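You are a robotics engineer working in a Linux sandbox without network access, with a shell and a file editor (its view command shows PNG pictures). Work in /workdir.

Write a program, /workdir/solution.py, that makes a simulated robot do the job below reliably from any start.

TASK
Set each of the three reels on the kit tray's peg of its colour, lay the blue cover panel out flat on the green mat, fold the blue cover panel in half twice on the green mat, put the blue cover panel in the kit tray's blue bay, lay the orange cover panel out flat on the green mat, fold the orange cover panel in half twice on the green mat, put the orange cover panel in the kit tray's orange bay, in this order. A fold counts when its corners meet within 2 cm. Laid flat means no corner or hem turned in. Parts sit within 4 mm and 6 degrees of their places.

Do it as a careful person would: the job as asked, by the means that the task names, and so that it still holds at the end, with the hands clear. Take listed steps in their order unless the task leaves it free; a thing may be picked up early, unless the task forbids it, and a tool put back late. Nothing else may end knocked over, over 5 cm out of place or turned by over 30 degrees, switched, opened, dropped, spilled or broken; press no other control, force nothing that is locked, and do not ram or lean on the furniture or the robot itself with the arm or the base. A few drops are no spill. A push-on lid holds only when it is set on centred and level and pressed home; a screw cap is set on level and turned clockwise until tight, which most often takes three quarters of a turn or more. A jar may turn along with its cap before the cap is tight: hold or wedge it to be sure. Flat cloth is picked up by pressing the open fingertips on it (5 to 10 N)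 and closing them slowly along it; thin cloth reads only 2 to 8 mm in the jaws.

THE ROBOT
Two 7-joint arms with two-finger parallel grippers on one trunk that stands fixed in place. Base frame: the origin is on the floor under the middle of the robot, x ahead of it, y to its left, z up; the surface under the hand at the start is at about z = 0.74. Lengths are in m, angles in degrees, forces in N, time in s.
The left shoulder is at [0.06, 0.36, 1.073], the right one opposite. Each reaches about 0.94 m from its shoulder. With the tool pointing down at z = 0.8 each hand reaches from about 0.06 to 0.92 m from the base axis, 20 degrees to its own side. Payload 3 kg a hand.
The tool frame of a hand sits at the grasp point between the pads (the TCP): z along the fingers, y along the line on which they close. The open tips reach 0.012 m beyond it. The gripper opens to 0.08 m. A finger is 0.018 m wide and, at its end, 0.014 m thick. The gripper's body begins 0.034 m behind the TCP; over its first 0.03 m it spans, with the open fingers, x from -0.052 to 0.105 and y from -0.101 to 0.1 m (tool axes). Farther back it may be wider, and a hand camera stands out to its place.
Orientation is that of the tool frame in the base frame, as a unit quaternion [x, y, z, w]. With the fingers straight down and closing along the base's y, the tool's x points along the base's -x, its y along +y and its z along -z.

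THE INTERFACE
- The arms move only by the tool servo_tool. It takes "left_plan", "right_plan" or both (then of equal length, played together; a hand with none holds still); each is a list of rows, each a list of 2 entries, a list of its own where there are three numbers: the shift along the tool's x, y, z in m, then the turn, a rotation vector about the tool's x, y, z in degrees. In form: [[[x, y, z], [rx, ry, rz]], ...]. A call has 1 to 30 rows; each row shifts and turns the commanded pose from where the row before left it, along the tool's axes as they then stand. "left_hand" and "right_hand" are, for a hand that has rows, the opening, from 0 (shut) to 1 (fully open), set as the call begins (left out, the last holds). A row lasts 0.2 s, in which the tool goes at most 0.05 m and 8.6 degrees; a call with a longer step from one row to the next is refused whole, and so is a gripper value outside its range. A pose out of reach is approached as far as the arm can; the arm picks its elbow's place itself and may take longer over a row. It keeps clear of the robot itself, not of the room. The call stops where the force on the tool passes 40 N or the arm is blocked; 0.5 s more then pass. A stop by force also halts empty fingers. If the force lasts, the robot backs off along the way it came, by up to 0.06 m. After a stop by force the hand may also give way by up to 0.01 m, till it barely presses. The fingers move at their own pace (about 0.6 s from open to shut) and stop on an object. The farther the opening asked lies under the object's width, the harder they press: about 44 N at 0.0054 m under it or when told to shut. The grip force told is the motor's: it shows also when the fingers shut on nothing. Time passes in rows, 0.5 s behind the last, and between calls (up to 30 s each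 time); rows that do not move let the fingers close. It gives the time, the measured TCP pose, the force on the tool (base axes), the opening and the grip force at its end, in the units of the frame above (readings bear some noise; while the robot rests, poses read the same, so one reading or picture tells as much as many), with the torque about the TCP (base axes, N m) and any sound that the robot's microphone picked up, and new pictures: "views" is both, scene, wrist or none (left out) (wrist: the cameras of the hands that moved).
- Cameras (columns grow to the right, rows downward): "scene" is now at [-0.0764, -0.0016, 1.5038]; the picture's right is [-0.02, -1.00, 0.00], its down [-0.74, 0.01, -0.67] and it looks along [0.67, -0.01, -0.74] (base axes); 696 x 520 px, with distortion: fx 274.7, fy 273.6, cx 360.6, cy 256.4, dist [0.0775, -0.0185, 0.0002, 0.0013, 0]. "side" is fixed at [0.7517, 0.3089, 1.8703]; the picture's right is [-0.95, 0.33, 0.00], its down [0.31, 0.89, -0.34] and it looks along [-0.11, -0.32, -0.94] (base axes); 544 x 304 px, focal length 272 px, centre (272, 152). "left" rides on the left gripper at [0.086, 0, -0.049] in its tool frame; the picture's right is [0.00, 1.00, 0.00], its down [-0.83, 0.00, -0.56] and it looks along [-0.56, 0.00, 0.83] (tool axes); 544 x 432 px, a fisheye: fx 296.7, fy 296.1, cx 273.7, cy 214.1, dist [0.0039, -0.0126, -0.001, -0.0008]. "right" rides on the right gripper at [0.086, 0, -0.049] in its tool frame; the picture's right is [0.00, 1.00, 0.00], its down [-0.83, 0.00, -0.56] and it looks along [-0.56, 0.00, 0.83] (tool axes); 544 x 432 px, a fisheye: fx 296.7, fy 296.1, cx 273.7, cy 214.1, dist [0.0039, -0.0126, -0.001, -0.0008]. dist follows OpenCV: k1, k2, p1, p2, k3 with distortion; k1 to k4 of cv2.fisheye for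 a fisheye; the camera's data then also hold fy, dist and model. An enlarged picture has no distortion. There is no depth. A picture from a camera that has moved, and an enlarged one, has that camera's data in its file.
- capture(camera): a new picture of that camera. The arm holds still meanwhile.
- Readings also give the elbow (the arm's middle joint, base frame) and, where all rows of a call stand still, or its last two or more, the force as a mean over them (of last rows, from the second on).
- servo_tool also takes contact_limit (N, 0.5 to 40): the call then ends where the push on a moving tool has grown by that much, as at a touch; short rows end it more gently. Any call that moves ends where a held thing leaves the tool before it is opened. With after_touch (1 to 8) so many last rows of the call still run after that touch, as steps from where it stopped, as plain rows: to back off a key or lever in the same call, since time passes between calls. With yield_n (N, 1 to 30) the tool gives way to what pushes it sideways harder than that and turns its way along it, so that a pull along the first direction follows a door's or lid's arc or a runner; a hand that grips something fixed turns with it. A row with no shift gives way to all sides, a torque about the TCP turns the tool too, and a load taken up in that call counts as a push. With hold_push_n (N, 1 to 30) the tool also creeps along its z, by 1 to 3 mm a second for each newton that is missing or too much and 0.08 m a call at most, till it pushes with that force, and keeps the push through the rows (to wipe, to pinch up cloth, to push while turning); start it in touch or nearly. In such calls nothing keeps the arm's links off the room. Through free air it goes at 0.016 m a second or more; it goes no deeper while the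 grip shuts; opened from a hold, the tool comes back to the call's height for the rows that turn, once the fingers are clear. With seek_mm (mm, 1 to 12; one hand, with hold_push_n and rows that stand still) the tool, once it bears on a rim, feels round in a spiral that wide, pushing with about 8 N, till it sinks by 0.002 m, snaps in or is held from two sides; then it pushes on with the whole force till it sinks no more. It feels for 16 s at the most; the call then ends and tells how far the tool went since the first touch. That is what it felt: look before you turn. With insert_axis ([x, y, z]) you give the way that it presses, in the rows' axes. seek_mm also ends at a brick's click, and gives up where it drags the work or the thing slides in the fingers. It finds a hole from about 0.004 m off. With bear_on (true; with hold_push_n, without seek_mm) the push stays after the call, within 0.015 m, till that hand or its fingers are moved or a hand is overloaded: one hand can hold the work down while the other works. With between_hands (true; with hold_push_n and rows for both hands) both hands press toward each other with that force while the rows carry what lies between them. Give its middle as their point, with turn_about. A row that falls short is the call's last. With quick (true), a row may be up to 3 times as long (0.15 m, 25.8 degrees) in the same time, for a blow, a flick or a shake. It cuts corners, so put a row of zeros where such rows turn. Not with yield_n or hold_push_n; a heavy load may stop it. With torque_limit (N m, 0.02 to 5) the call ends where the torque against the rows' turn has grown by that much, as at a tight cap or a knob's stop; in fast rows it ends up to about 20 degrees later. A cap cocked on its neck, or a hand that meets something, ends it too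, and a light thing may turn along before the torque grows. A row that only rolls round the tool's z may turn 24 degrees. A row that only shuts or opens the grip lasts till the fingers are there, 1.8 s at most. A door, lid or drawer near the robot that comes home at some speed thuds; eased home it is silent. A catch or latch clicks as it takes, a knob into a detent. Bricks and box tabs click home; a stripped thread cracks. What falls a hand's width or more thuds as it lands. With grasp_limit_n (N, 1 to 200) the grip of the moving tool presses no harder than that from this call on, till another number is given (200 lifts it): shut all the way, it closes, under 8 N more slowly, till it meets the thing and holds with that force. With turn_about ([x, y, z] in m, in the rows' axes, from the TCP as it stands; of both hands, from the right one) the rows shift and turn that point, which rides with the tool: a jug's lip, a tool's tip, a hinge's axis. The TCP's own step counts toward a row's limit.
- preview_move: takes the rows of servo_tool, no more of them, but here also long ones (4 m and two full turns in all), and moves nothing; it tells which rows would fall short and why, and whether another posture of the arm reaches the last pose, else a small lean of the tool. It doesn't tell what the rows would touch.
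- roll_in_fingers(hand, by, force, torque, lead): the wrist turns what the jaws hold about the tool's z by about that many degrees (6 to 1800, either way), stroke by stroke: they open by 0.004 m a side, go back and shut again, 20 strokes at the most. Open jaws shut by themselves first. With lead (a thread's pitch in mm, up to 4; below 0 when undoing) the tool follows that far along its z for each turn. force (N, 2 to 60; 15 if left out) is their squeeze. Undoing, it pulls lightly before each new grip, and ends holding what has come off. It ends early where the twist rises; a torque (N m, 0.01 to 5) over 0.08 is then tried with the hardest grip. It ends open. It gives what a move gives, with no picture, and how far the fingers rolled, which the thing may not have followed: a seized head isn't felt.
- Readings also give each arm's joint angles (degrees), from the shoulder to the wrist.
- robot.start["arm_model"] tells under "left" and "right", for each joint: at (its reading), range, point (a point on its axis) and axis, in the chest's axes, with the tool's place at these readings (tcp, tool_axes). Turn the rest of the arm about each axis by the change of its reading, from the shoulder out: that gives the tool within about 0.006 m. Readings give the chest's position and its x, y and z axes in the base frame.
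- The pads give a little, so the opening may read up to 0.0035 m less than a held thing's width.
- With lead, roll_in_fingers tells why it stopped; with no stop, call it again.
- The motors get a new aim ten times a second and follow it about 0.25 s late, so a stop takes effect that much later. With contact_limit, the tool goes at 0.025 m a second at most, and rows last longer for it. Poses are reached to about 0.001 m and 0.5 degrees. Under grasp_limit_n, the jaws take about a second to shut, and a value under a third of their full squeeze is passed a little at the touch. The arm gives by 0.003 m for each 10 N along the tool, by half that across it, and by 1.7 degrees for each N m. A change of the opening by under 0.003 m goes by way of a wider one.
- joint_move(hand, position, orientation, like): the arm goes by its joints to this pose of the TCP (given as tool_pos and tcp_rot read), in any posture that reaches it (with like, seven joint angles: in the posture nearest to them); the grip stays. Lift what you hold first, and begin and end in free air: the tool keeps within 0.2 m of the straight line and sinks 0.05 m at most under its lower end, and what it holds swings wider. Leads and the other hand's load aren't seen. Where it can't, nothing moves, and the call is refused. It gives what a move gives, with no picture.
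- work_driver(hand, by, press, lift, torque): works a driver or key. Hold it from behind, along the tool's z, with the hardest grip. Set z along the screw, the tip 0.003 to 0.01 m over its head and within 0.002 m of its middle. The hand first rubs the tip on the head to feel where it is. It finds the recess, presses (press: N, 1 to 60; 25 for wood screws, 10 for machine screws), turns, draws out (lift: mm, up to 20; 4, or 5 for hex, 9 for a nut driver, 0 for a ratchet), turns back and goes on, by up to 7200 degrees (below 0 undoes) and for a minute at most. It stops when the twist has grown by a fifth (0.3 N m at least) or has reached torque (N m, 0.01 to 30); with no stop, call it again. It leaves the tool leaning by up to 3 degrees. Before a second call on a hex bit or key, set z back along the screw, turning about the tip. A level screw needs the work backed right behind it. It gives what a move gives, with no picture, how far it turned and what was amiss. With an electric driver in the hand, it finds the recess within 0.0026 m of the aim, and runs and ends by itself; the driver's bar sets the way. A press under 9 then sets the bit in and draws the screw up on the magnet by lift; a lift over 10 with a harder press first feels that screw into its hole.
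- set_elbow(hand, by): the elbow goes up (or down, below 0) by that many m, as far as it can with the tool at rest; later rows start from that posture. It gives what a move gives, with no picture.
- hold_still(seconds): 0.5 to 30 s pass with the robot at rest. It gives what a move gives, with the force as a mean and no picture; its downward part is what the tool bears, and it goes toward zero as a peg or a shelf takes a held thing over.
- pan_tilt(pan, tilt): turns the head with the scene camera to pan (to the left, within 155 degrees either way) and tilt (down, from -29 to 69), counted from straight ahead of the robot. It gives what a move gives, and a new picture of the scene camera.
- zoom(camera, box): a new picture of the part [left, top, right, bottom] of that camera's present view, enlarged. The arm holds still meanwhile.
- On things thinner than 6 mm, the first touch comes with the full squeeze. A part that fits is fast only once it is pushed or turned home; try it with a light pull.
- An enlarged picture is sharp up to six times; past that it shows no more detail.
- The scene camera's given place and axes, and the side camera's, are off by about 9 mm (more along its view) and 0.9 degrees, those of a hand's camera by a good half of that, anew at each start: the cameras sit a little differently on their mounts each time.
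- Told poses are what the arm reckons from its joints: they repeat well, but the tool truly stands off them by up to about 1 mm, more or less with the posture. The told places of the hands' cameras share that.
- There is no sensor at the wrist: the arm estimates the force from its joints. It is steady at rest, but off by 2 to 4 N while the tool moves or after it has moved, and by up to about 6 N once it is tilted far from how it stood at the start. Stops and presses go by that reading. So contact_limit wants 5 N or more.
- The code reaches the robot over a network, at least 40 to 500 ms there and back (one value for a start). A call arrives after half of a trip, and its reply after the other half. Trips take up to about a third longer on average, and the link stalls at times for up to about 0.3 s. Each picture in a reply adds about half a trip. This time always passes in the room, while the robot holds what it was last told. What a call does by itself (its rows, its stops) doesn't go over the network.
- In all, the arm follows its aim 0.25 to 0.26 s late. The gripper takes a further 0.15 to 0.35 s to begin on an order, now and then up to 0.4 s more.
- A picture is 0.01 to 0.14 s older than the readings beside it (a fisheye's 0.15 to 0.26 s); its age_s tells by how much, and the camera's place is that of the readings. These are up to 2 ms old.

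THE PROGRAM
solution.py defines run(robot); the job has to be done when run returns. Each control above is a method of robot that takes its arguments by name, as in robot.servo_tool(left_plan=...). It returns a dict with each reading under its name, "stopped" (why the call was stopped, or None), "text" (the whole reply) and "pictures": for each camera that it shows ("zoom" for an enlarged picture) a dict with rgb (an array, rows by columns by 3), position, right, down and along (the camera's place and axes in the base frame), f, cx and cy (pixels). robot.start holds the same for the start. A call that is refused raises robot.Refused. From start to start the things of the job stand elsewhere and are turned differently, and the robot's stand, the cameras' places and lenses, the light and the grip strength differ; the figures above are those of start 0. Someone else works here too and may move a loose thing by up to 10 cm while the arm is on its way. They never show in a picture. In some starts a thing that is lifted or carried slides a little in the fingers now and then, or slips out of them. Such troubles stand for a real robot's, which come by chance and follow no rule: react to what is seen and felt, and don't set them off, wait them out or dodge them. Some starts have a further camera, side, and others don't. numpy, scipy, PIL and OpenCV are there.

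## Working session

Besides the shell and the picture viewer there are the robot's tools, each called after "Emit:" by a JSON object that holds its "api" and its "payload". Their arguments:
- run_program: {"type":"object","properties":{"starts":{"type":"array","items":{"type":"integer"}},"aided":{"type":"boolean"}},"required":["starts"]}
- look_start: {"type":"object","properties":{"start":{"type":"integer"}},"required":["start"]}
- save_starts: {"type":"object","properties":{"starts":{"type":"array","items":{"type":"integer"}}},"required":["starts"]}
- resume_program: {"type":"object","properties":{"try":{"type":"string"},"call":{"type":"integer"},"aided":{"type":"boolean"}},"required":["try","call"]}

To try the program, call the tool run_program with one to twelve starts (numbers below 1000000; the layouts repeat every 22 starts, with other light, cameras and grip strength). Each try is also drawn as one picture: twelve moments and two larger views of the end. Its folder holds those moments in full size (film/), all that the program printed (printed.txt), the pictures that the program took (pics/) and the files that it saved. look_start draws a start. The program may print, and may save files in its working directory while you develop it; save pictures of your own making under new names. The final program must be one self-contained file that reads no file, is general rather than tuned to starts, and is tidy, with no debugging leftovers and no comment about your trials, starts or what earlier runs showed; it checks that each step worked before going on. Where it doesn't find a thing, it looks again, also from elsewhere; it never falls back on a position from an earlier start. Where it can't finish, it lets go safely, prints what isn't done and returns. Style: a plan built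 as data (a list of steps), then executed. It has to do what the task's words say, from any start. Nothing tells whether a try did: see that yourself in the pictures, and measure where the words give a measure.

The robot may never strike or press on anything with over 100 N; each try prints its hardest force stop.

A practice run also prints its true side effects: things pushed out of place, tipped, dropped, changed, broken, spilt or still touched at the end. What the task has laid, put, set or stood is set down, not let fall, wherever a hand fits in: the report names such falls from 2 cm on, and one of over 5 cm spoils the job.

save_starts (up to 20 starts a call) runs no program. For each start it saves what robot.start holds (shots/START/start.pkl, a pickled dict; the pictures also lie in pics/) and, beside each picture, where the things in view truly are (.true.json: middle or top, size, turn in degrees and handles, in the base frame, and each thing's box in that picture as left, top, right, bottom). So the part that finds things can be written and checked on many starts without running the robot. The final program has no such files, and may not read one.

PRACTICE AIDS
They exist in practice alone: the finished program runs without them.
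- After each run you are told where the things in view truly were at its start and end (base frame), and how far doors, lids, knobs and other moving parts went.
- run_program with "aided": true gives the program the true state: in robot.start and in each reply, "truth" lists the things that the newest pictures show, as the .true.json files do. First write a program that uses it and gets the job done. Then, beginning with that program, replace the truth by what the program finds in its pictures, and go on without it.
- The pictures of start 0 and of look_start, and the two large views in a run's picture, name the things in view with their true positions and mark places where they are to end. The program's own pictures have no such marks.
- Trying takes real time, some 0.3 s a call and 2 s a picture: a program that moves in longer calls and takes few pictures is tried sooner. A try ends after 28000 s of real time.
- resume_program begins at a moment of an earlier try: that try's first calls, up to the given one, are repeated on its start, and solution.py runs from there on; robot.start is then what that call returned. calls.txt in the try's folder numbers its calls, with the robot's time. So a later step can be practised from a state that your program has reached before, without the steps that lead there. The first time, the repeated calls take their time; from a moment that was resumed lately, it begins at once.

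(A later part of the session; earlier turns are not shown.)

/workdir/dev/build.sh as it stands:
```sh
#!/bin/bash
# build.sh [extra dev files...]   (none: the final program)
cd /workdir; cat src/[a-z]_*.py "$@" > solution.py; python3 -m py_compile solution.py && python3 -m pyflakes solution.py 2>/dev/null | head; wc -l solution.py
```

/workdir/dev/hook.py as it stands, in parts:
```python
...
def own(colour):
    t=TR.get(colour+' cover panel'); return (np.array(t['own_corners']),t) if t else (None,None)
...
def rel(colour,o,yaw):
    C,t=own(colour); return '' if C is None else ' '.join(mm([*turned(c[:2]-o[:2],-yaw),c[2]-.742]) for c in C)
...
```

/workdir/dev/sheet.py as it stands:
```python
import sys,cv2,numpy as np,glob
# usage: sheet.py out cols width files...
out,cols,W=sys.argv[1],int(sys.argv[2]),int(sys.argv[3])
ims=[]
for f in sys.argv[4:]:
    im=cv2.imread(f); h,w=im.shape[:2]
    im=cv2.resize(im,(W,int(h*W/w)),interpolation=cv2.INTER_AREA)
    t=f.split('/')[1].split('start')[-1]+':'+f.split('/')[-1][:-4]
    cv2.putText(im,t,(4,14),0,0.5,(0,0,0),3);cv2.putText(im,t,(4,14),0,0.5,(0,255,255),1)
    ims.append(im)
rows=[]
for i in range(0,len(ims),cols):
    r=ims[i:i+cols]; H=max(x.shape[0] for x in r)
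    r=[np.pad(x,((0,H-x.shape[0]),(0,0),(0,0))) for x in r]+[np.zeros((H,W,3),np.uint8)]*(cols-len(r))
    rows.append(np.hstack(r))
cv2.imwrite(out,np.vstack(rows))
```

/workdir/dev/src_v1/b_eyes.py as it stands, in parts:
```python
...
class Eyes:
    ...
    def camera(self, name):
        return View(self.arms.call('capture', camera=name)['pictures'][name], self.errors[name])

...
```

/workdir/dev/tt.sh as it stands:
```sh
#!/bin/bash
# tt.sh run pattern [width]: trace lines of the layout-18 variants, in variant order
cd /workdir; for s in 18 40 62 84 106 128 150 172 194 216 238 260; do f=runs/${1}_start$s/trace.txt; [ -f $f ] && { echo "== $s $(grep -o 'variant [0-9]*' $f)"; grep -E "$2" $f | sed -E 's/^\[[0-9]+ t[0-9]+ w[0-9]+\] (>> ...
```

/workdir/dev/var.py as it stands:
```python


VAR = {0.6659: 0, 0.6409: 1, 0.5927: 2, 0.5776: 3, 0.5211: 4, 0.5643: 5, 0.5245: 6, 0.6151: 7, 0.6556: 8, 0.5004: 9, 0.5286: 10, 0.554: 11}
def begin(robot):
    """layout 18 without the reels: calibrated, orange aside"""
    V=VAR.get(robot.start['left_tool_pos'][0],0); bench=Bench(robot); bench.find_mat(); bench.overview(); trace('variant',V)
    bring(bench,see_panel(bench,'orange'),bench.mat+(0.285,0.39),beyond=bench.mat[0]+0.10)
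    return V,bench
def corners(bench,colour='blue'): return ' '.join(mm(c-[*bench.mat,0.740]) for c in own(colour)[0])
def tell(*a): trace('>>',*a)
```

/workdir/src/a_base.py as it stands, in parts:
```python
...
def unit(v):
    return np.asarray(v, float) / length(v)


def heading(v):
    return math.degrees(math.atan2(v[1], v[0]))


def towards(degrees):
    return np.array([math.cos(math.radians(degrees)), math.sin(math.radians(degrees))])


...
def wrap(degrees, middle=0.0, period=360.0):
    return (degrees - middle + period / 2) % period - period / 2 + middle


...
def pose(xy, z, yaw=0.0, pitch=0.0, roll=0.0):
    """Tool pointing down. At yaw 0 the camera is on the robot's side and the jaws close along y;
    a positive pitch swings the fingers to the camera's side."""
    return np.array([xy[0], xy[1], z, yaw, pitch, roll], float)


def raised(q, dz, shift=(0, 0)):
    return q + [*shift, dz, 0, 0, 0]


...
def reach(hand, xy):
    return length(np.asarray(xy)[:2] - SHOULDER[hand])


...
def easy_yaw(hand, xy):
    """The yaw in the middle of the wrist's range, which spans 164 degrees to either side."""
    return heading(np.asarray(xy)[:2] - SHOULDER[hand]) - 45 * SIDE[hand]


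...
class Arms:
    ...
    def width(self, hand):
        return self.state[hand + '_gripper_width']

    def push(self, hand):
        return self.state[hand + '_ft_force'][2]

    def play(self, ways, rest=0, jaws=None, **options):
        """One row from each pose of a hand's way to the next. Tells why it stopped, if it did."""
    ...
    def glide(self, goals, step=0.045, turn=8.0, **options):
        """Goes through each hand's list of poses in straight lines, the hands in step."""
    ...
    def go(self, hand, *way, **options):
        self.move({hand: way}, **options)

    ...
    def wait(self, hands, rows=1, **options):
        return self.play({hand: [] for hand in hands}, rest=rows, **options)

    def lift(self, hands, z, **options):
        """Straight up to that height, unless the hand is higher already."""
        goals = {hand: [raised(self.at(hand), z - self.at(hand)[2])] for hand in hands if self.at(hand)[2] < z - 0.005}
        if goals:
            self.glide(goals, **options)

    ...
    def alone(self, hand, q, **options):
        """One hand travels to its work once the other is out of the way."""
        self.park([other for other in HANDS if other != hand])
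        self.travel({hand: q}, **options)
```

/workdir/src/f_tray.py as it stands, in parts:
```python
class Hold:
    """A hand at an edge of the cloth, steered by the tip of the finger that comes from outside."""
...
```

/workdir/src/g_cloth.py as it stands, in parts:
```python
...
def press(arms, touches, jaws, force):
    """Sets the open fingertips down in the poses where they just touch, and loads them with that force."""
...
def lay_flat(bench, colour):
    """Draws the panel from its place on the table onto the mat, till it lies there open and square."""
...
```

Emit:
{"api": "run_program", "payload": {"starts": [18,40,62,84,106,128,150,172,194,216,238,260], "aided": true}}

```text
start 18: the program ran to its end; ended at 96 s after 55 calls; force stops 0; side effects: none; picture: runs/065_start18/film.png
truly, at the start (base frame, m): kit tray middle [0.573, -0.461, 0.775], turned 93.0 degrees; orange thread reel middle [0.721, -0.237, 0.765], turned -95.0 degrees; blue thread reel middle [0.789, -0.08, 0.765], turned 156.0 degrees; elastic reel middle [0.707, -0.064, 0.757], turned -94.0 degrees; blue cover panel middle [0.401, 0.231, 0.738], its own corners [[0.272, 0.398, 0.693], [0.281, 0.058, 0.713], [0.547, 0.068, 0.742], [0.524, 0.409, 0.741]], 98% lying open; green mat top [0.49, -0.085, 0.742], turned -90.0 degrees; kit tray's blue bay top [0.688, -0.454, 0.744], turned 93.0 degrees; orange cover panel middle [0.664, 0.266, 0.741], its own corners [[0.789, 0.074, 0.74], [0.827, 0.413, 0.74], [0.548, 0.452, 0.741], [0.51, 0.113, 0.743]], 100% lying open; kit tray's orange bay top [0.458, -0.467, 0.744], turned 93.0 degrees
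truly, at the end (base frame, m): kit tray middle [0.573, -0.461, 0.775], turned 93.0 degrees; orange thread reel middle [0.721, -0.237, 0.765], turned -95.0 degrees; blue thread reel middle [0.789, -0.08, 0.765], turned 156.0 degrees; elastic reel middle [0.707, -0.064, 0.757], turned -94.0 degrees; blue cover panel middle [0.489, -0.032, 0.743], its own corners [[0.34, 0.052, 0.743], [0.347, 0.047, 0.742], [0.628, 0.049, 0.743], [0.622, 0.049, 0.745]], 53% lying open; green mat top [0.49, -0.085, 0.742], turned -90.0 degrees; kit tray's blue bay top [0.688, -0.454, 0.744], turned 93.0 degrees; orange cover panel middle [0.769, 0.306, 0.74], its own corners [[0.921, 0.133, 0.74], [0.909, 0.475, 0.74], [0.627, 0.472, 0.741], [0.639, 0.132, 0.74]], 100% lying open; kit tray's orange bay top [0.458, -0.467, 0.744], turned 93.0 degrees
truly, parts that move: top grey cabinet drawer slides from 0 (shut) to 315 (open) mm: 0 at the start, 0 to 0 on the way, 0 at the end

start 40: the program ran to its end; ended at 96 s after 55 calls; force stops 0; side effects: none; picture: runs/065_start40/film.png
truly, at the start (base frame, m): kit tray middle [0.573, -0.461, 0.775], turned 93.0 degrees; orange thread reel middle [0.721, -0.237, 0.765], turned -95.0 degrees; blue thread reel middle [0.789, -0.08, 0.765], turned 156.0 degrees; elastic reel middle [0.707, -0.064, 0.757], turned -94.0 degrees; blue cover panel middle [0.401, 0.231, 0.738], its own corners [[0.272, 0.398, 0.693], [0.281, 0.058, 0.713], [0.547, 0.068, 0.742], [0.524, 0.409, 0.741]], 98% lying open; green mat top [0.49, -0.085, 0.742], turned -90.0 degrees; kit tray's blue bay top [0.688, -0.454, 0.744], turned 93.0 degrees; orange cover panel middle [0.664, 0.266, 0.741], its own corners [[0.789, 0.074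, 0.74], [0.827, 0.413, 0.74], [0.548, 0.452, 0.741], [0.51, 0.113, 0.743]], 100% lying open; kit tray's orange bay top [0.458, -0.467, 0.744], turned 93.0 degrees
truly, at the end (base frame, m): kit tray middle [0.573, -0.461, 0.775], turned 93.0 degrees; orange thread reel middle [0.721, -0.237, 0.765], turned -95.0 degrees; blue thread reel middle [0.789, -0.08, 0.765], turned 156.0 degrees; elastic reel middle [0.707, -0.064, 0.757], turned -94.0 degrees; blue cover panel middle [0.487, -0.032, 0.743], its own corners [[0.338, 0.052, 0.743], [0.347, 0.046, 0.742], [0.628, 0.049, 0.742], [0.62, 0.048, 0.745]], 53% lying open; green mat top [0.49, -0.085, 0.742], turned -90.0 degrees; kit tray's blue bay top [0.688, -0.454, 0.744], turned 93.0 degrees; orange cover panel middle [0.771, 0.305, 0.74], its own corners [[0.922, 0.132, 0.74], [0.912, 0.473, 0.74], [0.63, 0.472, 0.741], [0.64, 0.132, 0.74]], 100% lying open; kit tray's orange bay top [0.458, -0.467, 0.744], turned 93.0 degrees
truly, parts that move: top grey cabinet drawer slides from 0 (shut) to 315 (open) mm: 0 at the start, 0 to 0 on the way, 0 at the end

start 62: the program ran to its end; ended at 96 s after 55 calls; force stops 0; side effects: none; picture: runs/065_start62/film.png
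truly, at the start (base frame, m): kit tray middle [0.573, -0.461, 0.775], turned 93.0 degrees; orange thread reel middle [0.721, -0.237, 0.765], turned -95.0 degrees; blue thread reel middle [0.789, -0.08, 0.765], turned 156.0 degrees; elastic reel middle [0.707, -0.064, 0.757], turned -94.0 degrees; blue cover panel middle [0.401, 0.231, 0.738], its own corners [[0.272, 0.398, 0.693], [0.281, 0.058, 0.713], [0.547, 0.068, 0.742], [0.524, 0.409, 0.741]], 98% lying open; green mat top [0.49, -0.085, 0.742], turned -90.0 degrees; kit tray's blue bay top [0.688, -0.454, 0.744], turned 93.0 degrees; orange cover panel middle [0.664, 0.266, 0.741], its own corners [[0.789, 0.074, 0.74], [0.827, 0.413, 0.74], [0.548, 0.452, 0.741], [0.51, 0.113, 0.743]], 100% lying open; kit tray's orange bay top [0.458, -0.467, 0.744], turned 93.0 degrees
truly, at the end (base frame, m): kit tray middle [0.573, -0.461, 0.775], turned 93.0 degrees; orange thread reel middle [0.721, -0.237, 0.765], turned -95.0 degrees; blue thread reel middle [0.789, -0.08, 0.765], turned 156.0 degrees; elastic reel middle [0.707, -0.064, 0.757], turned -94.0 degrees; blue cover panel middle [0.489, -0.032, 0.743], its own corners [[0.34, 0.052, 0.743], [0.348, 0.048, 0.742], [0.629, 0.049, 0.745], [0.622, 0.049, 0.745]], 53% lying open; green mat top [0.49, -0.085, 0.742], turned -90.0 degrees; kit tray's blue bay top [0.688, -0.454, 0.744], turned 93.0 degrees; orange cover panel middle [0.77, 0.304, 0.74], its own corners [[0.92, 0.13, 0.74], [0.911, 0.472, 0.74], [0.629, 0.472, 0.741], [0.638, 0.132, 0.74]], 100% lying open; kit tray's orange bay top [0.458, -0.467, 0.744], turned 93.0 degrees
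truly, parts that move: top grey cabinet drawer slides from 0 (shut) to 315 (open) mm: 0 at the start, 0 to 0 on the way, 0 at the end

start 84: the program ran to its end; ended at 116 s after 60 calls; force stops 0; side effects: none; picture: runs/065_start84/film.png
truly, at the start (base frame, m): kit tray middle [0.573, -0.461, 0.775], turned 93.0 degrees; orange thread reel middle [0.721, -0.237, 0.765], turned -95.0 degrees; blue thread reel middle [0.789, -0.08, 0.765], turned 156.0 degrees; elastic reel middle [0.707, -0.064, 0.757], turned -94.0 degrees; blue cover panel middle [0.401, 0.231, 0.738], its own corners [[0.272, 0.398, 0.693], [0.281, 0.058, 0.713], [0.547, 0.068, 0.742], [0.524, 0.409, 0.741]], 98% lying open; green mat top [0.49, -0.085, 0.742], turned -90.0 degrees; kit tray's blue bay top [0.688, -0.454, 0.744], turned 93.0 degrees; orange cover panel middle [0.664, 0.266, 0.741], its own corners [[0.789, 0.074, 0.74], [0.827, 0.413, 0.74], [0.548, 0.452, 0.741], [0.51, 0.113, 0.743]], 100% lying open; kit tray's orange bay top [0.458, -0.467, 0.744], turned 93.0 degrees
truly, at the end (base frame, m): kit tray middle [0.573, -0.461, 0.775], turned 93.0 degrees; orange thread reel middle [0.721, -0.237, 0.765], turned -95.0 degrees; blue thread reel middle [0.789, -0.08, 0.765], turned 156.0 degrees; elastic reel middle [0.707, -0.064, 0.757], turned -94.0 degrees; blue cover panel middle [0.489, -0.032, 0.743], its own corners [[0.339, 0.052, 0.743], [0.348, 0.048, 0.742], [0.629, 0.049, 0.742], [0.621, 0.048, 0.743]], 53% lying open; green mat top [0.49, -0.085, 0.742], turned -90.0 degrees; kit tray's blue bay top [0.688, -0.454, 0.744], turned 93.0 degrees; orange cover panel middle [0.771, 0.303, 0.74], its own corners [[0.922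, 0.13, 0.74], [0.912, 0.472, 0.74], [0.629, 0.47, 0.741], [0.64, 0.13, 0.74]], 100% lying open; kit tray's orange bay top [0.458, -0.467, 0.744], turned 93.0 degrees
truly, parts that move: top grey cabinet drawer slides from 0 (shut) to 315 (open) mm: 0 at the start, 0 to 0 on the way, 0 at the end

start 106: the program ran to its end; ended at 152 s after 70 calls; force stops 0; side effects: none; picture: runs/065_start106/film.png
truly, at the start (base frame, m): kit tray middle [0.573, -0.461, 0.775], turned 93.0 degrees; orange thread reel middle [0.721, -0.237, 0.765], turned -95.0 degrees; blue thread reel middle [0.789, -0.08, 0.765], turned 156.0 degrees; elastic reel middle [0.707, -0.064, 0.757], turned -94.0 degrees; blue cover panel middle [0.401, 0.231, 0.738], its own corners [[0.272, 0.398, 0.693], [0.281, 0.058, 0.713], [0.547, 0.068, 0.742], [0.524, 0.409, 0.741]], 98% lying open; green mat top [0.49, -0.085, 0.742], turned -90.0 degrees; kit tray's blue bay top [0.688, -0.454, 0.744], turned 93.0 degrees; orange cover panel middle [0.664, 0.266, 0.741], its own corners [[0.789, 0.074, 0.74], [0.827, 0.413, 0.74], [0.548, 0.452, 0.741], [0.51, 0.113, 0.743]], 100% lying open; kit tray's orange bay top [0.458, -0.467, 0.744], turned 93.0 degrees
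truly, at the end (base frame, m): kit tray middle [0.573, -0.461, 0.775], turned 93.0 degrees; orange thread reel middle [0.721, -0.237, 0.765], turned -95.0 degrees; blue thread reel middle [0.789, -0.08, 0.765], turned 156.0 degrees; elastic reel middle [0.707, -0.064, 0.757], turned -94.0 degrees; blue cover panel middle [0.5, -0.036, 0.745], its own corners [[0.368, 0.067, 0.743], [0.358, 0.044, 0.743], [0.639, 0.037, 0.742], [0.645, 0.03, 0.744]], 52% lying open; green mat top [0.49, -0.085, 0.742], turned -90.0 degrees; kit tray's blue bay top [0.688, -0.454, 0.744], turned 93.0 degrees; orange cover panel middle [0.771, 0.304, 0.74], its own corners [[0.922, 0.132, 0.74], [0.91, 0.473, 0.74], [0.628, 0.47, 0.741], [0.64, 0.13, 0.74]], 100% lying open; kit tray's orange bay top [0.458, -0.467, 0.744], turned 93.0 degrees
truly, parts that move: top grey cabinet drawer slides from 0 (shut) to 315 (open) mm: 0 at the start, 0 to 0 on the way, 0 at the end

start 128: the program ran to its end; ended at 127 s after 70 calls; force stops 0; side effects: none; picture: runs/065_start128/film.png
truly, at the start (base frame, m): kit tray middle [0.573, -0.461, 0.775], turned 93.0 degrees; orange thread reel middle [0.721, -0.237, 0.765], turned -95.0 degrees; blue thread reel middle [0.789, -0.08, 0.765], turned 156.0 degrees; elastic reel middle [0.707, -0.064, 0.757], turned -94.0 degrees; blue cover panel middle [0.401, 0.231, 0.738], its own corners [[0.272, 0.398, 0.693], [0.281, 0.058, 0.713], [0.547, 0.068, 0.742], [0.524, 0.409, 0.741]], 98% lying open; green mat top [0.49, -0.085, 0.742], turned -90.0 degrees; kit tray's blue bay top [0.688, -0.454, 0.744], turned 93.0 degrees; orange cover panel middle [0.664, 0.266, 0.741], its own corners [[0.789, 0.074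, 0.74], [0.827, 0.413, 0.74], [0.548, 0.452, 0.741], [0.51, 0.113, 0.743]], 100% lying open; kit tray's orange bay top [0.458, -0.467, 0.744], turned 93.0 degrees
truly, at the end (base frame, m): kit tray middle [0.573, -0.461, 0.775], turned 93.0 degrees; orange thread reel middle [0.721, -0.237, 0.765], turned -95.0 degrees; blue thread reel middle [0.789, -0.08, 0.765], turned 156.0 degrees; elastic reel middle [0.707, -0.064, 0.757], turned -94.0 degrees; blue cover panel middle [0.493, -0.03, 0.744], its own corners [[0.369, 0.07, 0.743], [0.338, 0.044, 0.747], [0.617, 0.06, 0.742], [0.645, 0.026, 0.742]], 56% lying open; green mat top [0.49, -0.085, 0.742], turned -90.0 degrees; kit tray's blue bay top [0.688, -0.454, 0.744], turned 93.0 degrees; orange cover panel middle [0.767, 0.307, 0.74], its own corners [[0.909, 0.127, 0.74], [0.914, 0.469, 0.74], [0.633, 0.48, 0.741], [0.628, 0.14, 0.74]], 100% lying open; kit tray's orange bay top [0.458, -0.467, 0.744], turned 93.0 degrees
truly, parts that move: top grey cabinet drawer slides from 0 (shut) to 315 (open) mm: 0 at the start, 0 to 0 on the way, 0 at the end

start 150: the program ran to its end; ended at 109 s after 62 calls; force stops 0; side effects: none; picture: runs/065_start150/film.png
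truly, at the start (base frame, m): kit tray middle [0.573, -0.46, 0.775], turned 93.0 degrees; orange thread reel middle [0.721, -0.237, 0.765], turned -95.0 degrees; blue thread reel middle [0.789, -0.08, 0.765], turned 156.0 degrees; elastic reel middle [0.707, -0.064, 0.757], turned -94.0 degrees; blue cover panel middle [0.401, 0.231, 0.738], its own corners [[0.272, 0.398, 0.693], [0.281, 0.058, 0.713], [0.547, 0.069, 0.742], [0.524, 0.409, 0.741]], 98% lying open; green mat top [0.49, -0.085, 0.742], turned -90.0 degrees; kit tray's blue bay top [0.689, -0.454, 0.744], turned 93.0 degrees; orange cover panel middle [0.664, 0.266, 0.741], its own corners [[0.789, 0.074, 0.74], [0.827, 0.413, 0.74], [0.547, 0.452, 0.741], [0.51, 0.113, 0.743]], 100% lying open; kit tray's orange bay top [0.458, -0.467, 0.744], turned 93.0 degrees
truly, at the end (base frame, m): kit tray middle [0.573, -0.46, 0.775], turned 93.0 degrees; orange thread reel middle [0.721, -0.237, 0.765], turned -95.0 degrees; blue thread reel middle [0.789, -0.08, 0.765], turned 156.0 degrees; elastic reel middle [0.707, -0.064, 0.757], turned -94.0 degrees; blue cover panel middle [0.489, -0.032, 0.743], its own corners [[0.339, 0.052, 0.743], [0.347, 0.048, 0.742], [0.629, 0.049, 0.742], [0.622, 0.049, 0.745]], 53% lying open; green mat top [0.49, -0.085, 0.742], turned -90.0 degrees; kit tray's blue bay top [0.689, -0.454, 0.744], turned 93.0 degrees; orange cover panel middle [0.771, 0.304, 0.74], its own corners [[0.921, 0.131, 0.74], [0.911, 0.472, 0.74], [0.629, 0.471, 0.741], [0.639, 0.131, 0.74]], 100% lying open; kit tray's orange bay top [0.458, -0.467, 0.744], turned 93.0 degrees
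truly, parts that move: top grey cabinet drawer slides from 0 (shut) to 315 (open) mm: 0 at the start, 0 to 0 on the way, 0 at the end

start 172: the program ran to its end; ended at 148 s after 75 calls; force stops 0; side effects: none; picture: runs/065_start172/film.png
truly, at the start (base frame, m): kit tray middle [0.573, -0.461, 0.775], turned 93.0 degrees; orange thread reel middle [0.721, -0.237, 0.765], turned -95.0 degrees; blue thread reel middle [0.789, -0.08, 0.765], turned 156.0 degrees; elastic reel middle [0.707, -0.064, 0.757], turned -94.0 degrees; blue cover panel middle [0.401, 0.231, 0.738], its own corners [[0.272, 0.398, 0.693], [0.281, 0.058, 0.713], [0.547, 0.068, 0.742], [0.524, 0.409, 0.741]], 98% lying open; green mat top [0.49, -0.085, 0.742], turned -90.0 degrees; kit tray's blue bay top [0.688, -0.454, 0.744], turned 93.0 degrees; orange cover panel middle [0.664, 0.266, 0.741], its own corners [[0.789, 0.074, 0.74], [0.827, 0.413, 0.74], [0.548, 0.452, 0.741], [0.51, 0.113, 0.743]], 100% lying open; kit tray's orange bay top [0.458, -0.467, 0.744], turned 93.0 degrees
truly, at the end (base frame, m): kit tray middle [0.573, -0.461, 0.775], turned 93.0 degrees; orange thread reel middle [0.721, -0.237, 0.765], turned -95.0 degrees; blue thread reel middle [0.789, -0.08, 0.765], turned 156.0 degrees; elastic reel middle [0.707, -0.064, 0.757], turned -94.0 degrees; blue cover panel middle [0.499, -0.037, 0.745], its own corners [[0.364, 0.063, 0.743], [0.357, 0.044, 0.743], [0.639, 0.034, 0.742], [0.643, 0.03, 0.745]], 52% lying open; green mat top [0.49, -0.085, 0.742], turned -90.0 degrees; kit tray's blue bay top [0.688, -0.454, 0.744], turned 93.0 degrees; orange cover panel middle [0.77, 0.304, 0.74], its own corners [[0.917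, 0.128, 0.74], [0.914, 0.47, 0.74], [0.632, 0.474, 0.741], [0.635, 0.134, 0.74]], 100% lying open; kit tray's orange bay top [0.458, -0.467, 0.744], turned 93.0 degrees
truly, parts that move: top grey cabinet drawer slides from 0 (shut) to 315 (open) mm: 0 at the start, 0 to 0 on the way, 0 at the end

start 194: the program ran to its end; ended at 138 s after 72 calls; force stops 0; side effects: none; picture: runs/065_start194/film.png
truly, at the start (base frame, m): kit tray middle [0.573, -0.46, 0.775], turned 93.0 degrees; orange thread reel middle [0.721, -0.237, 0.765], turned -95.0 degrees; blue thread reel middle [0.789, -0.08, 0.765], turned 156.0 degrees; elastic reel middle [0.707, -0.064, 0.757], turned -94.0 degrees; blue cover panel middle [0.401, 0.231, 0.738], its own corners [[0.272, 0.398, 0.693], [0.281, 0.058, 0.713], [0.547, 0.069, 0.742], [0.524, 0.409, 0.741]], 98% lying open; green mat top [0.49, -0.085, 0.742], turned -90.0 degrees; kit tray's blue bay top [0.689, -0.454, 0.744], turned 93.0 degrees; orange cover panel middle [0.664, 0.266, 0.741], its own corners [[0.789, 0.074, 0.74], [0.827, 0.413, 0.74], [0.547, 0.452, 0.741], [0.51, 0.113, 0.743]], 100% lying open; kit tray's orange bay top [0.458, -0.467, 0.744], turned 93.0 degrees
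truly, at the end (base frame, m): kit tray middle [0.573, -0.46, 0.775], turned 93.0 degrees; orange thread reel middle [0.721, -0.237, 0.765], turned -95.0 degrees; blue thread reel middle [0.789, -0.08, 0.765], turned 156.0 degrees; elastic reel middle [0.707, -0.064, 0.757], turned -94.0 degrees; blue cover panel middle [0.497, -0.029, 0.745], its own corners [[0.372, 0.077, 0.742], [0.348, 0.048, 0.744], [0.63, 0.052, 0.742], [0.648, 0.029, 0.744]], 53% lying open; green mat top [0.49, -0.085, 0.742], turned -90.0 degrees; kit tray's blue bay top [0.689, -0.454, 0.744], turned 93.0 degrees; orange cover panel middle [0.771, 0.305, 0.74], its own corners [[0.924, 0.133, 0.74], [0.909, 0.475, 0.74], [0.627, 0.47, 0.741], [0.642, 0.131, 0.74]], 100% lying open; kit tray's orange bay top [0.458, -0.467, 0.744], turned 93.0 degrees
truly, parts that move: top grey cabinet drawer slides from 0 (shut) to 315 (open) mm: 0 at the start, 0 to 0 on the way, 0 at the end

start 216: the program ran to its end; ended at 113 s after 62 calls; force stops 0; side effects: none; picture: runs/065_start216/film.png
truly, at the start (base frame, m): kit tray middle [0.573, -0.461, 0.775], turned 93.0 degrees; orange thread reel middle [0.721, -0.237, 0.765], turned -95.0 degrees; blue thread reel middle [0.789, -0.08, 0.765], turned 156.0 degrees; elastic reel middle [0.707, -0.064, 0.757], turned -94.0 degrees; blue cover panel middle [0.401, 0.231, 0.738], its own corners [[0.272, 0.398, 0.693], [0.281, 0.058, 0.713], [0.547, 0.068, 0.742], [0.524, 0.409, 0.741]], 98% lying open; green mat top [0.49, -0.085, 0.742], turned -90.0 degrees; kit tray's blue bay top [0.688, -0.454, 0.744], turned 93.0 degrees; orange cover panel middle [0.664, 0.266, 0.741], its own corners [[0.789,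 0.074, 0.74], [0.827, 0.413, 0.74], [0.548, 0.452, 0.741], [0.51, 0.113, 0.743]], 100% lying open; kit tray's orange bay top [0.458, -0.467, 0.744], turned 93.0 degrees
truly, at the end (base frame, m): kit tray middle [0.573, -0.461, 0.775], turned 93.0 degrees; orange thread reel middle [0.721, -0.237, 0.765], turned -95.0 degrees; blue thread reel middle [0.789, -0.08, 0.765], turned 156.0 degrees; elastic reel middle [0.707, -0.064, 0.757], turned -94.0 degrees; blue cover panel middle [0.489, -0.032, 0.743], its own corners [[0.34, 0.052, 0.743], [0.348, 0.047, 0.742], [0.63, 0.049, 0.742], [0.622, 0.049, 0.744]], 53% lying open; green mat top [0.49, -0.085, 0.742], turned -90.0 degrees; kit tray's blue bay top [0.688, -0.454, 0.744], turned 93.0 degrees; orange cover panel middle [0.771, 0.305, 0.74], its own corners [[0.921, 0.131, 0.74], [0.912, 0.473, 0.74], [0.63, 0.473, 0.741], [0.639, 0.132, 0.74]], 100% lying open; kit tray's orange bay top [0.458, -0.467, 0.744], turned 93.0 degrees
truly, parts that move: top grey cabinet drawer slides from 0 (shut) to 315 (open) mm: 0 at the start, 0 to 0 on the way, 0 at the end

start 238: the program ran to its end; ended at 127 s after 72 calls; force stops 0; side effects: none; picture: runs/065_start238/film.png
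truly, at the start (base frame, m): kit tray middle [0.573, -0.461, 0.775], turned 93.0 degrees; orange thread reel middle [0.721, -0.237, 0.765], turned -95.0 degrees; blue thread reel middle [0.789, -0.08, 0.765], turned 156.0 degrees; elastic reel middle [0.707, -0.064, 0.757], turned -94.0 degrees; blue cover panel middle [0.401, 0.231, 0.738], its own corners [[0.272, 0.398, 0.693], [0.281, 0.058, 0.713], [0.547, 0.068, 0.742], [0.524, 0.409, 0.741]], 98% lying open; green mat top [0.49, -0.085, 0.742], turned -90.0 degrees; kit tray's blue bay top [0.688, -0.454, 0.744], turned 93.0 degrees; orange cover panel middle [0.664, 0.266, 0.741], its own corners [[0.789, 0.074, 0.74], [0.827, 0.413, 0.74], [0.548, 0.452, 0.741], [0.51, 0.113, 0.743]], 100% lying open; kit tray's orange bay top [0.458, -0.467, 0.744], turned 93.0 degrees
truly, at the end (base frame, m): kit tray middle [0.573, -0.461, 0.775], turned 93.0 degrees; orange thread reel middle [0.721, -0.237, 0.765], turned -95.0 degrees; blue thread reel middle [0.789, -0.08, 0.765], turned 156.0 degrees; elastic reel middle [0.707, -0.064, 0.757], turned -94.0 degrees; blue cover panel middle [0.494, -0.028, 0.744], its own corners [[0.358, 0.071, 0.742], [0.349, 0.049, 0.742], [0.63, 0.048, 0.742], [0.636, 0.044, 0.748]], 53% lying open; green mat top [0.49, -0.085, 0.742], turned -90.0 degrees; kit tray's blue bay top [0.688, -0.454, 0.744], turned 93.0 degrees; orange cover panel middle [0.77, 0.304, 0.74], its own corners [[0.919, 0.129, 0.74], [0.912, 0.471, 0.74], [0.63, 0.472, 0.741], [0.638, 0.131, 0.74]], 100% lying open; kit tray's orange bay top [0.458, -0.467, 0.744], turned 93.0 degrees
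truly, parts that move: top grey cabinet drawer slides from 0 (shut) to 315 (open) mm: 0 at the start, 0 to 0 on the way, 0 at the end

start 260: the program ran to its end; ended at 147 s after 72 calls; force stops 0; side effects: none; picture: runs/065_start260/film.png
truly, at the start (base frame, m): kit tray middle [0.573, -0.461, 0.775], turned 93.0 degrees; orange thread reel middle [0.721, -0.237, 0.765], turned -95.0 degrees; blue thread reel middle [0.789, -0.08, 0.765], turned 156.0 degrees; elastic reel middle [0.707, -0.064, 0.757], turned -94.0 degrees; blue cover panel middle [0.401, 0.231, 0.738], its own corners [[0.272, 0.398, 0.693], [0.281, 0.058, 0.713], [0.547, 0.068, 0.742], [0.524, 0.409, 0.741]], 98% lying open; green mat top [0.49, -0.085, 0.742], turned -90.0 degrees; kit tray's blue bay top [0.688, -0.454, 0.744], turned 93.0 degrees; orange cover panel middle [0.664, 0.266, 0.741], its own corners [[0.789, 0.074, 0.74], [0.827, 0.413, 0.74], [0.548, 0.452, 0.741], [0.51, 0.113, 0.743]], 100% lying open; kit tray's orange bay top [0.458, -0.467, 0.744], turned 93.0 degrees
truly, at the end (base frame, m): kit tray middle [0.573, -0.461, 0.775], turned 93.0 degrees; orange thread reel middle [0.721, -0.237, 0.765], turned -95.0 degrees; blue thread reel middle [0.789, -0.08, 0.765], turned 156.0 degrees; elastic reel middle [0.707, -0.064, 0.757], turned -94.0 degrees; blue cover panel middle [0.494, -0.03, 0.744], its own corners [[0.373, 0.071, 0.745], [0.338, 0.045, 0.746], [0.619, 0.062, 0.742], [0.648, 0.024, 0.742]], 56% lying open; green mat top [0.49, -0.085, 0.742], turned -90.0 degrees; kit tray's blue bay top [0.688, -0.454, 0.744], turned 93.0 degrees; orange cover panel middle [0.771, 0.303, 0.74], its own corners [[0.921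, 0.129, 0.74], [0.912, 0.471, 0.74], [0.63, 0.47, 0.741], [0.639, 0.13, 0.74]], 100% lying open; kit tray's orange bay top [0.458, -0.467, 0.744], turned 93.0 degrees
truly, parts that move: top grey cabinet drawer slides from 0 (shut) to 315 (open) mm: 0 at the start, 0 to 0 on the way, 0 at the end
```

```bash
cd /workdir; dev/tt.sh 065 ">>|above|TROUBLE|STOP|SHORT|MOVE" 130 | grep -v "^above.*area 0.5.* near -[789],[45]"
```

```text
== 18 variant 0
trouble joint_move was refused: it found no way there; nothing moved
== 40 variant 1
trouble joint_move was refused: it found no way there; nothing moved
== 62 variant 2
trouble joint_move was refused: it found no way there; nothing moved
== 84 variant 3
VAR trim 0 push 0.002 lean 10
L 289
trouble joint_move was refused: it found no way there; nothing moved
== 106 variant 4
above blue @6,47 yaw -0.8 size 297,174 area 0.492 | H near -8,7 far -8,-3 ang -1.4 top25
VAR trim 0.014 push 0.002 lean 10
above blue @12,52 yaw -5.5 size 304,177 area 0.501 | H near 9,23 far 6,-7 ang -1.4 top23
L 280
trouble joint_move was refused: it found no way there; nothing moved
== 128 variant 5
above blue @-3,49 yaw 0.8 size 299,182 area 0.520 | H near 10,8 far 12,-15 ang 0.8 top15
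VAR trim 0.021 push 0.002 lean 10
above blue @-5,55 yaw -0.2 size 310,191 area 0.535 | H near 32,24 far 26,-36 ang 3.3 top20
L 281
trouble joint_move was refused: it found no way there; nothing moved
== 150 variant 6
VAR trim 0 push 0.007 lean 2
L 290
trouble joint_move was refused: it found no way there; nothing moved
== 172 variant 7
above blue @6,49 yaw 0.1 size 295,175 area 0.487 | H near -9,6 far -10,1 ang -2.0 top21
VAR trim 0.014 push 0.007 lean 2
above blue @11,51 yaw -4.8 size 302,176 area 0.499 | H near 6,19 far 4,-4 ang -2.0 top21
L 282
trouble joint_move was refused: it found no way there; nothing moved
== 194 variant 8
above blue @1,53 yaw 0.4 size 290,176 area 0.499 | H near -1,5 far -1,-14 ang 0.6 top21
VAR trim 0.021 push 0.007 lean 2
above blue @5,62 yaw -4.4 size 309,180 area 0.516 | H near 24,29 far 18,-23 ang 0.8 top23
L 257
trouble joint_move was refused: it found no way there; nothing moved
== 216 variant 9
VAR trim 0 push 0.007 lean 10
L 289
trouble joint_move was refused: it found no way there; nothing moved
== 238 variant 10
VAR trim 0.014 push 0.007 lean 10
above blue @4,58 yaw -4.6 size 303,174 area 0.504 | H near 9,22 far 6,-4 ang -0.2 top20
L 280
trouble joint_move was refused: it found no way there; nothing moved
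== 260 variant 11
above blue @-3,49 yaw 0.7 size 300,187 area 0.528 | H near 11,6 far 15,-17 ang 0.8 top15
VAR trim 0.021 push 0.007 lean 10
above blue @-5,56 yaw -0.3 size 311,193 area 0.533 | H near 37,24 far 27,-40 ang 3.5 top21
L 283
trouble joint_move was refused: it found no way there; nothing moved
```

```bash
cd /workdir; for s in 18 106 128 172 194 238 260; do echo == $s; grep -E "see blue|press|pinch|above" runs/065_start$s/trace.txt | tail -9 | cut -c1-200 | grep -vE "^\[(1|2)[0-9] " ; done; ls runs/065_start18; grep jm runs/065_start18/trace.txt | tail -4
```

```text
== 18
[32 t51 w159] see blue @-18,320 yaw -2.9 size 298,348 area 0.999 diag 435,450 | F open 1.0 -154,496,-2 -162,156,0 120,141,0 127,482,-1 top1
[36 t58 w179] press r:-5,169,13 y87 r0.61 F5 w79.9
[40 t67 w237] see blue @4,1 yaw -0.3 size 299,350 area 1.013 diag 438,450 | F open 1.0 -141,174,0 -134,-168,0 148,-170,0 140,171,2 top2
[41 t67 w239] see blue @3,1 yaw -0.5 size 299,350 area 1.009 diag 439,451 | F open 1.0 -141,174,0 -134,-168,0 148,-170,0 140,171,2 top2
[42 t67 w240] see blue @3,1 yaw -0.5 size 299,350 area 1.009 diag 439,451 | F open 1.0 -141,174,0 -134,-168,0 148,-170,0 140,171,2 top2
[49 t81 w268] press l:-113,3,14 y0 r0.54 F8 w55.1 r:138,1,14 y180 r0.63 F8 w55.1
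[51 t87 w299] pinch l:-113,2,14 y0 r0.55 F9 w1.9 r:138,2,14 y180 r0.63 F6 w1.9
== 106
[37 t76 w175] press r:-6,169,14 y87 r0.62 F5 w80.0
[41 t86 w228] see blue @4,4 yaw -0.5 size 298,350 area 1.008 diag 437,449 | F open 1.0 -140,175,0 -134,-167,0 148,-169,0 140,172,2 top3
[42 t86 w230] see blue @3,4 yaw -0.4 size 297,350 area 1.005 diag 437,449 | F open 1.0 -140,175,0 -134,-167,0 148,-169,0 140,172,2 top3
[43 t86 w233] see blue @3,4 yaw -0.5 size 298,350 area 1.005 diag 437,450 | F open 1.0 -140,175,0 -134,-167,0 148,-169,0 140,172,2 top3
[49 t103 w254] press l:-112,6,14 y0 r0.54 F9 w55.1 r:137,5,15 y180 r0.63 F6 w55.0
[51 t111 w295] pinch l:-112,5,14 y0 r0.54 F12 w1.7 r:137,5,15 y180 r0.63 F5 w2.0
[59 t132 w363] above blue @6,47 yaw -0.8 size 297,174 area 0.492 | H near -8,7 far -8,-3 ang -1.4 top25
[63 t140 w380] press r:63,87,14 y89 r0.61 F2 w79.6
[68 t149 w399] above blue @12,52 yaw -5.5 size 304,177 area 0.501 | H near 9,23 far 6,-7 ang -1.4 top23
== 128
[36 t62 w180] press r:-4,169,13 y87 r0.62 F7 w80.1
[40 t71 w244] see blue @3,3 yaw 0.8 size 297,351 area 1.014 diag 439,449 | F open 1.0 -145,172,0 -133,-170,0 149,-167,0 135,174,1 top2
[41 t71 w246] see blue @2,3 yaw 0.9 size 297,351 area 1.008 diag 439,449 | F open 1.0 -145,172,0 -133,-170,0 149,-167,0 135,174,1 top2
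[42 t71 w247] see blue @2,3 yaw 0.9 size 297,351 area 1.009 diag 439,449 | F open 1.0 -145,172,0 -133,-170,0 149,-167,0 135,174,1 top2
[48 t84 w271] press l:-115,0,15 y1 r0.54 F7 w55.1 r:135,7,14 y181 r0.63 F5 w55.1
[50 t89 w301] pinch l:-115,-0,15 y1 r0.55 F6 w1.8 r:136,8,14 y181 r0.63 F4 w1.8
[58 t110 w391] above blue @-3,49 yaw 0.8 size 299,182 area 0.520 | H near 10,8 far 12,-15 ang 0.8 top15
[62 t116 w405] press r:49,100,14 y91 r0.61 F5 w79.8
[68 t125 w432] above blue @-5,55 yaw -0.2 size 310,191 area 0.535 | H near 32,24 far 26,-36 ang 3.3 top20
== 172
[37 t67 w166] press r:-5,169,14 y86 r0.62 F5 w80.0
[41 t76 w220] see blue @3,3 yaw 0.7 size 298,350 area 1.011 diag 438,449 | F open 1.0 -148,173,0 -135,-168,0 146,-165,0 132,176,2 top2
[42 t76 w222] see blue @2,3 yaw 0.8 size 297,351 area 1.007 diag 439,449 | F open 1.0 -148,173,0 -135,-168,0 146,-165,0 132,176,2 top2
[43 t76 w224] see blue @2,3 yaw 0.8 size 297,351 area 1.007 diag 439,449 | F open 1.0 -148,173,0 -135,-168,0 146,-165,0 132,176,2 top2
[51 t94 w259] press l:-114,1,15 y1 r0.55 F5 w55.0 r:135,7,15 y182 r0.63 F8 w55.0
[53 t101 w304] pinch l:-113,1,15 y1 r0.55 F2 w1.8 r:136,7,15 y181 r0.63 F9 w2.0
[61 t124 w372] above blue @6,49 yaw 0.1 size 295,175 area 0.487 | H near -9,6 far -10,1 ang -2.0 top21
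[67 t135 w388] press l:64,85,14 y-90 r0.61 F2 w79.5
[73 t145 w404] above blue @11,51 yaw -4.8 size 302,176 area 0.499 | H near 6,19 far 4,-4 ang -2.0 top21
== 194
[37 t67 w177] press r:-3,168,13 y88 r0.62 F6 w80.0
[41 t77 w234] see blue @1,4 yaw -0.1 size 296,351 area 1.005 diag 437,448 | F open 1.0 -144,175,0 -136,-167,0 146,-168,0 136,174,2 top3
[42 t77 w235] see blue @0,4 yaw -0.2 size 296,350 area 1.003 diag 437,449 | F open 1.0 -144,175,0 -136,-167,0 146,-168,0 136,174,2 top3
[43 t77 w237] see blue @0,4 yaw -0.2 size 296,350 area 1.003 diag 437,449 | F open 1.0 -144,175,0 -136,-167,0 146,-168,0 136,174,2 top3
[50 t92 w263] press l:-116,4,15 y0 r0.54 F6 w54.8 r:133,5,14 y180 r0.63 F8 w54.8
[52 t100 w302] pinch l:-116,2,14 y0 r0.54 F5 w1.6 r:134,6,15 y181 r0.63 F8 w8.6
[60 t120 w399] above blue @1,53 yaw 0.4 size 290,176 area 0.499 | H near -1,5 far -1,-14 ang 0.6 top21
[64 t127 w411] press r:52,101,14 y91 r0.61 F5 w80.0
[70 t136 w439] above blue @5,62 yaw -4.4 size 309,180 area 0.516 | H near 24,29 far 18,-23 ang 0.8 top23
== 238
[36 t60 w140] press r:-6,170,14 y88 r0.61 F5 w80.0
[40 t69 w197] see blue @4,2 yaw -0.4 size 299,350 area 1.011 diag 439,450 | F open 1.0 -141,175,0 -134,-167,0 148,-170,0 140,172,2 top2
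[41 t69 w199] see blue @3,2 yaw -0.4 size 298,350 area 1.007 diag 438,451 | F open 1.0 -141,175,0 -134,-167,0 148,-170,0 140,172,2 top2
[42 t69 w201] see blue @4,2 yaw -0.3 size 298,350 area 1.007 diag 439,450 | F open 1.0 -141,175,0 -134,-167,0 148,-170,0 140,172,2 top2
[49 t84 w227] press l:-112,2,15 y0 r0.55 F9 w55.0 r:138,3,14 y180 r0.63 F7 w55.0
[51 t89 w255] pinch l:-113,2,15 y0 r0.55 F23 w1.8 r:138,3,14 y180 r0.63 F6 w1.8
[59 t108 w331] above blue @-1,51 yaw -0.6 size 299,177 area 0.500 | H near -8,5 far -7,-0 ang -0.2 top13
[64 t116 w346] press r:52,99,14 y89 r0.61 F4 w79.6
[70 t125 w371] above blue @4,58 yaw -4.6 size 303,174 area 0.504 | H near 9,22 far 6,-4 ang -0.2 top20
== 260
[37 t72 w164] press r:-6,170,13 y88 r0.62 F5 w80.1
[41 t83 w219] see blue @1,5 yaw 0.7 size 298,351 area 1.012 diag 438,449 | F open 1.0 -146,172,0 -134,-169,0 148,-167,0 135,174,2 top2
[42 t83 w221] see blue @1,5 yaw 0.4 size 297,350 area 1.007 diag 439,450 | F open 1.0 -146,172,0 -134,-169,0 148,-167,0 135,174,2 top2
[43 t83 w224] see blue @1,5 yaw 0.4 size 298,350 area 1.008 diag 439,450 | F open 1.0 -146,172,0 -134,-169,0 148,-167,0 135,174,2 top2
[49 t98 w244] press l:-116,4,14 y1 r0.54 F6 w54.9 r:134,8,14 y181 r0.63 F5 w55.1
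[51 t105 w277] pinch l:-115,3,14 y1 r0.54 F4 w1.8 r:135,10,14 y181 r0.63 F4 w1.8
[59 t126 w347] above blue @-3,49 yaw 0.7 size 300,187 area 0.528 | H near 11,6 far 15,-17 ang 0.8 top15
[64 t135 w374] press r:49,101,14 y90 r0.61 F3 w79.6
[70 t145 w395] above blue @-5,56 yaw -0.3 size 311,193 area 0.533 | H near 37,24 far 27,-40 ang 3.5 top21
calls.txt
film
film.png
log.pkl
my_003_calibrate.png
my_004_calibrate.png
my_006_calibrate.png
my_009_calibrate.png
my_011_calibrate.png
my_014_overview.png
my_015_see_panel.png
my_023_see_panel.png
my_024_see_panel.png
my_032_see_panel.png
my_040_see_panel.png
my_041_see_panel.png
my_042_see_panel.png
pics
printed.txt
solution.py
trace.txt
[33 t54 w161] jm r [47, 28, -1, 113, 1, 39, -41] [0.211, -0.199, 1.314] err 1,-0,0
[39 t67 w235] jm r [-4, -16, -1, 121, 0, 75, -75] [0.053, -0.361, 1.4001] err 0,0,-0
[44 t73 w246] jm l [40, 17, 15, 131, -22, 30, 73] [0.1781, 0.235, 1.351] err -0,0,-0
[45 t76 w249] jm r [23, 32, 3, 102, 2, 53, -156] [0.2779, -0.264, 1.296] err 0,-0,0
```

```bash
cd /workdir; rm -f dev/s.png; python3 dev/sheet.py dev/s.png 4 420 $(for s in 18 106 128 194; do ls runs/065_start$s/my_*see_from_above.png | head -1; done) $(for s in 18 106 128 194; do ls runs/065_start$s/my_*see_panel.png | tail -1; done)
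```

```text
ls: cannot access 'runs/065_start18/my_*see_from_above.png': No such file or directory
```

View /workdir/dev/s.png

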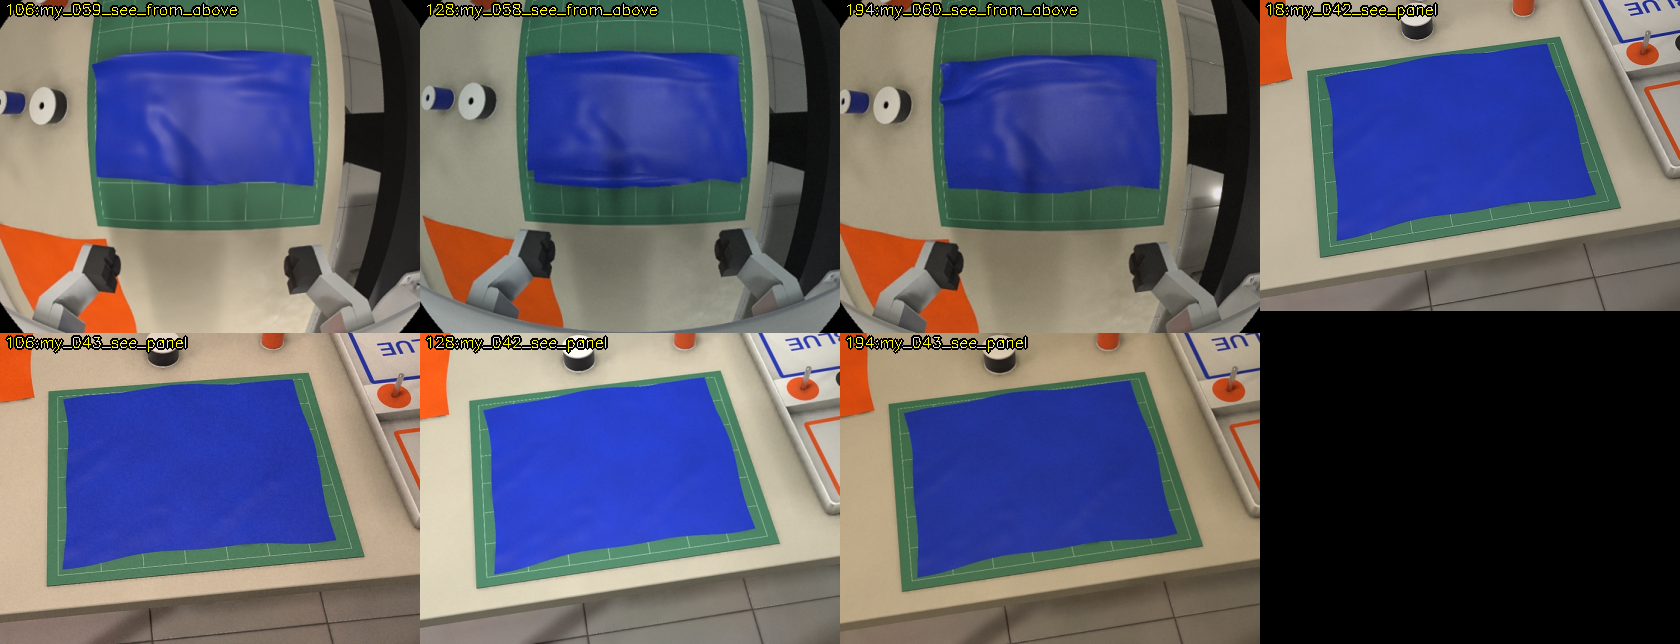

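```bash
cd /workdir
cat > dev/y4.py <<'EOF'


def run(robot):
    V,bench=begin(robot); arms=bench.arms
    lay_flat(bench,'blue')
    combos=list(itertools.product([(1.2,0.08),(2,0.044),(3.5,0.044)],[0.002,0.006],[3,8],[0,10]))
    order=np.random.RandomState(V//2).permutation(24)[12*(V%2):][:12]
    for n,i in enumerate(order):
        (lean0,jaws),push,force,lean1=combos[i]; lean1=lean1 or lean0
        k=[0,3,2,1][n%4]; C=own('blue')[0][:,:2]; hand='left' if k in(0,3) else 'right'
        along=unit(C[[3,2,1,0][k]]-C[k]) if (n//4)%2==0 else unit(C[[1,0,3,2][k]]-C[k])
        inward=heading(along)+90
        if towards(inward)@(C.mean(0)-C[k])<0: inward+=180
        edge=C[k]+0.012*along
        hold=Hold(edge,inward,wrap(inward+90,easy_yaw(hand,edge),180),0)
        way=[(-0.007,0,lean0),(push,0,lean0),(push+0.002,0.004,lean0+0.2*(lean1-lean0)),(push+0.006,0.011,lean0+0.7*(lean1-lean0)),(push+0.013,0.018,lean1),(push+0.017,0.005,lean1)]
        at=lambda: (bench.eyes.camera(hand),rel('blue',edge,inward).split()[k])[1]
        try:
            arms.alone(hand,raised(hold.pose(*way[0],jaws),0.11),jaws=jaws)
            press(arms,{hand:hold.pose(*way[0],jaws)},jaws,force); F=arms.push(hand)
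            sunk=arms.at(hand)[2]-hold.pose(*way[0],jaws)[2]; out=[]
            for j,spot in enumerate(way[1:]):
                arms.glide({hand:[raised(hold.pose(*spot,jaws),sunk*(spot[1]==0))]},step=0.004,turn=4)
                if j in(0,3): out.append(at())
            for gap in jaws*np.array([0.75,0.5,0.25,0]):
                arms.play({hand:[hold.pose(*way[-1],gap+jaws/4),hold.pose(*way[-1],gap)]},rest=1,jaws=gap,grasp_limit_n=200)
            arms.wait([hand],2,jaws=0); w=arms.width(hand); out.append(at())
            arms.go(hand,hold.pose(0.013,0.006,10),step=0.008); arms.wait([hand],1,jaws=0.008)
            arms.go(hand,hold.pose(0.006,0.010,5),hold.pose(-0.012,0.02),hold.pose(-0.012,0.1),step=0.012,jaws=0.035); out.append(at())
            tell('T',n,hand[0],k,f'r{reach(hand,edge):.2f} lean {lean0} {lean1} push {push*1000:.0f} F {force} {F:.0f} sunk {sunk*1000:.1f} w {w*1000:.1f} |',*out)
        except Trouble as t: tell('trouble',t); arms.lift([hand],0.86)
EOF
dev/build.sh dev/hook.py dev/var.py dev/y4.py
```

```text
1238 solution.py
```

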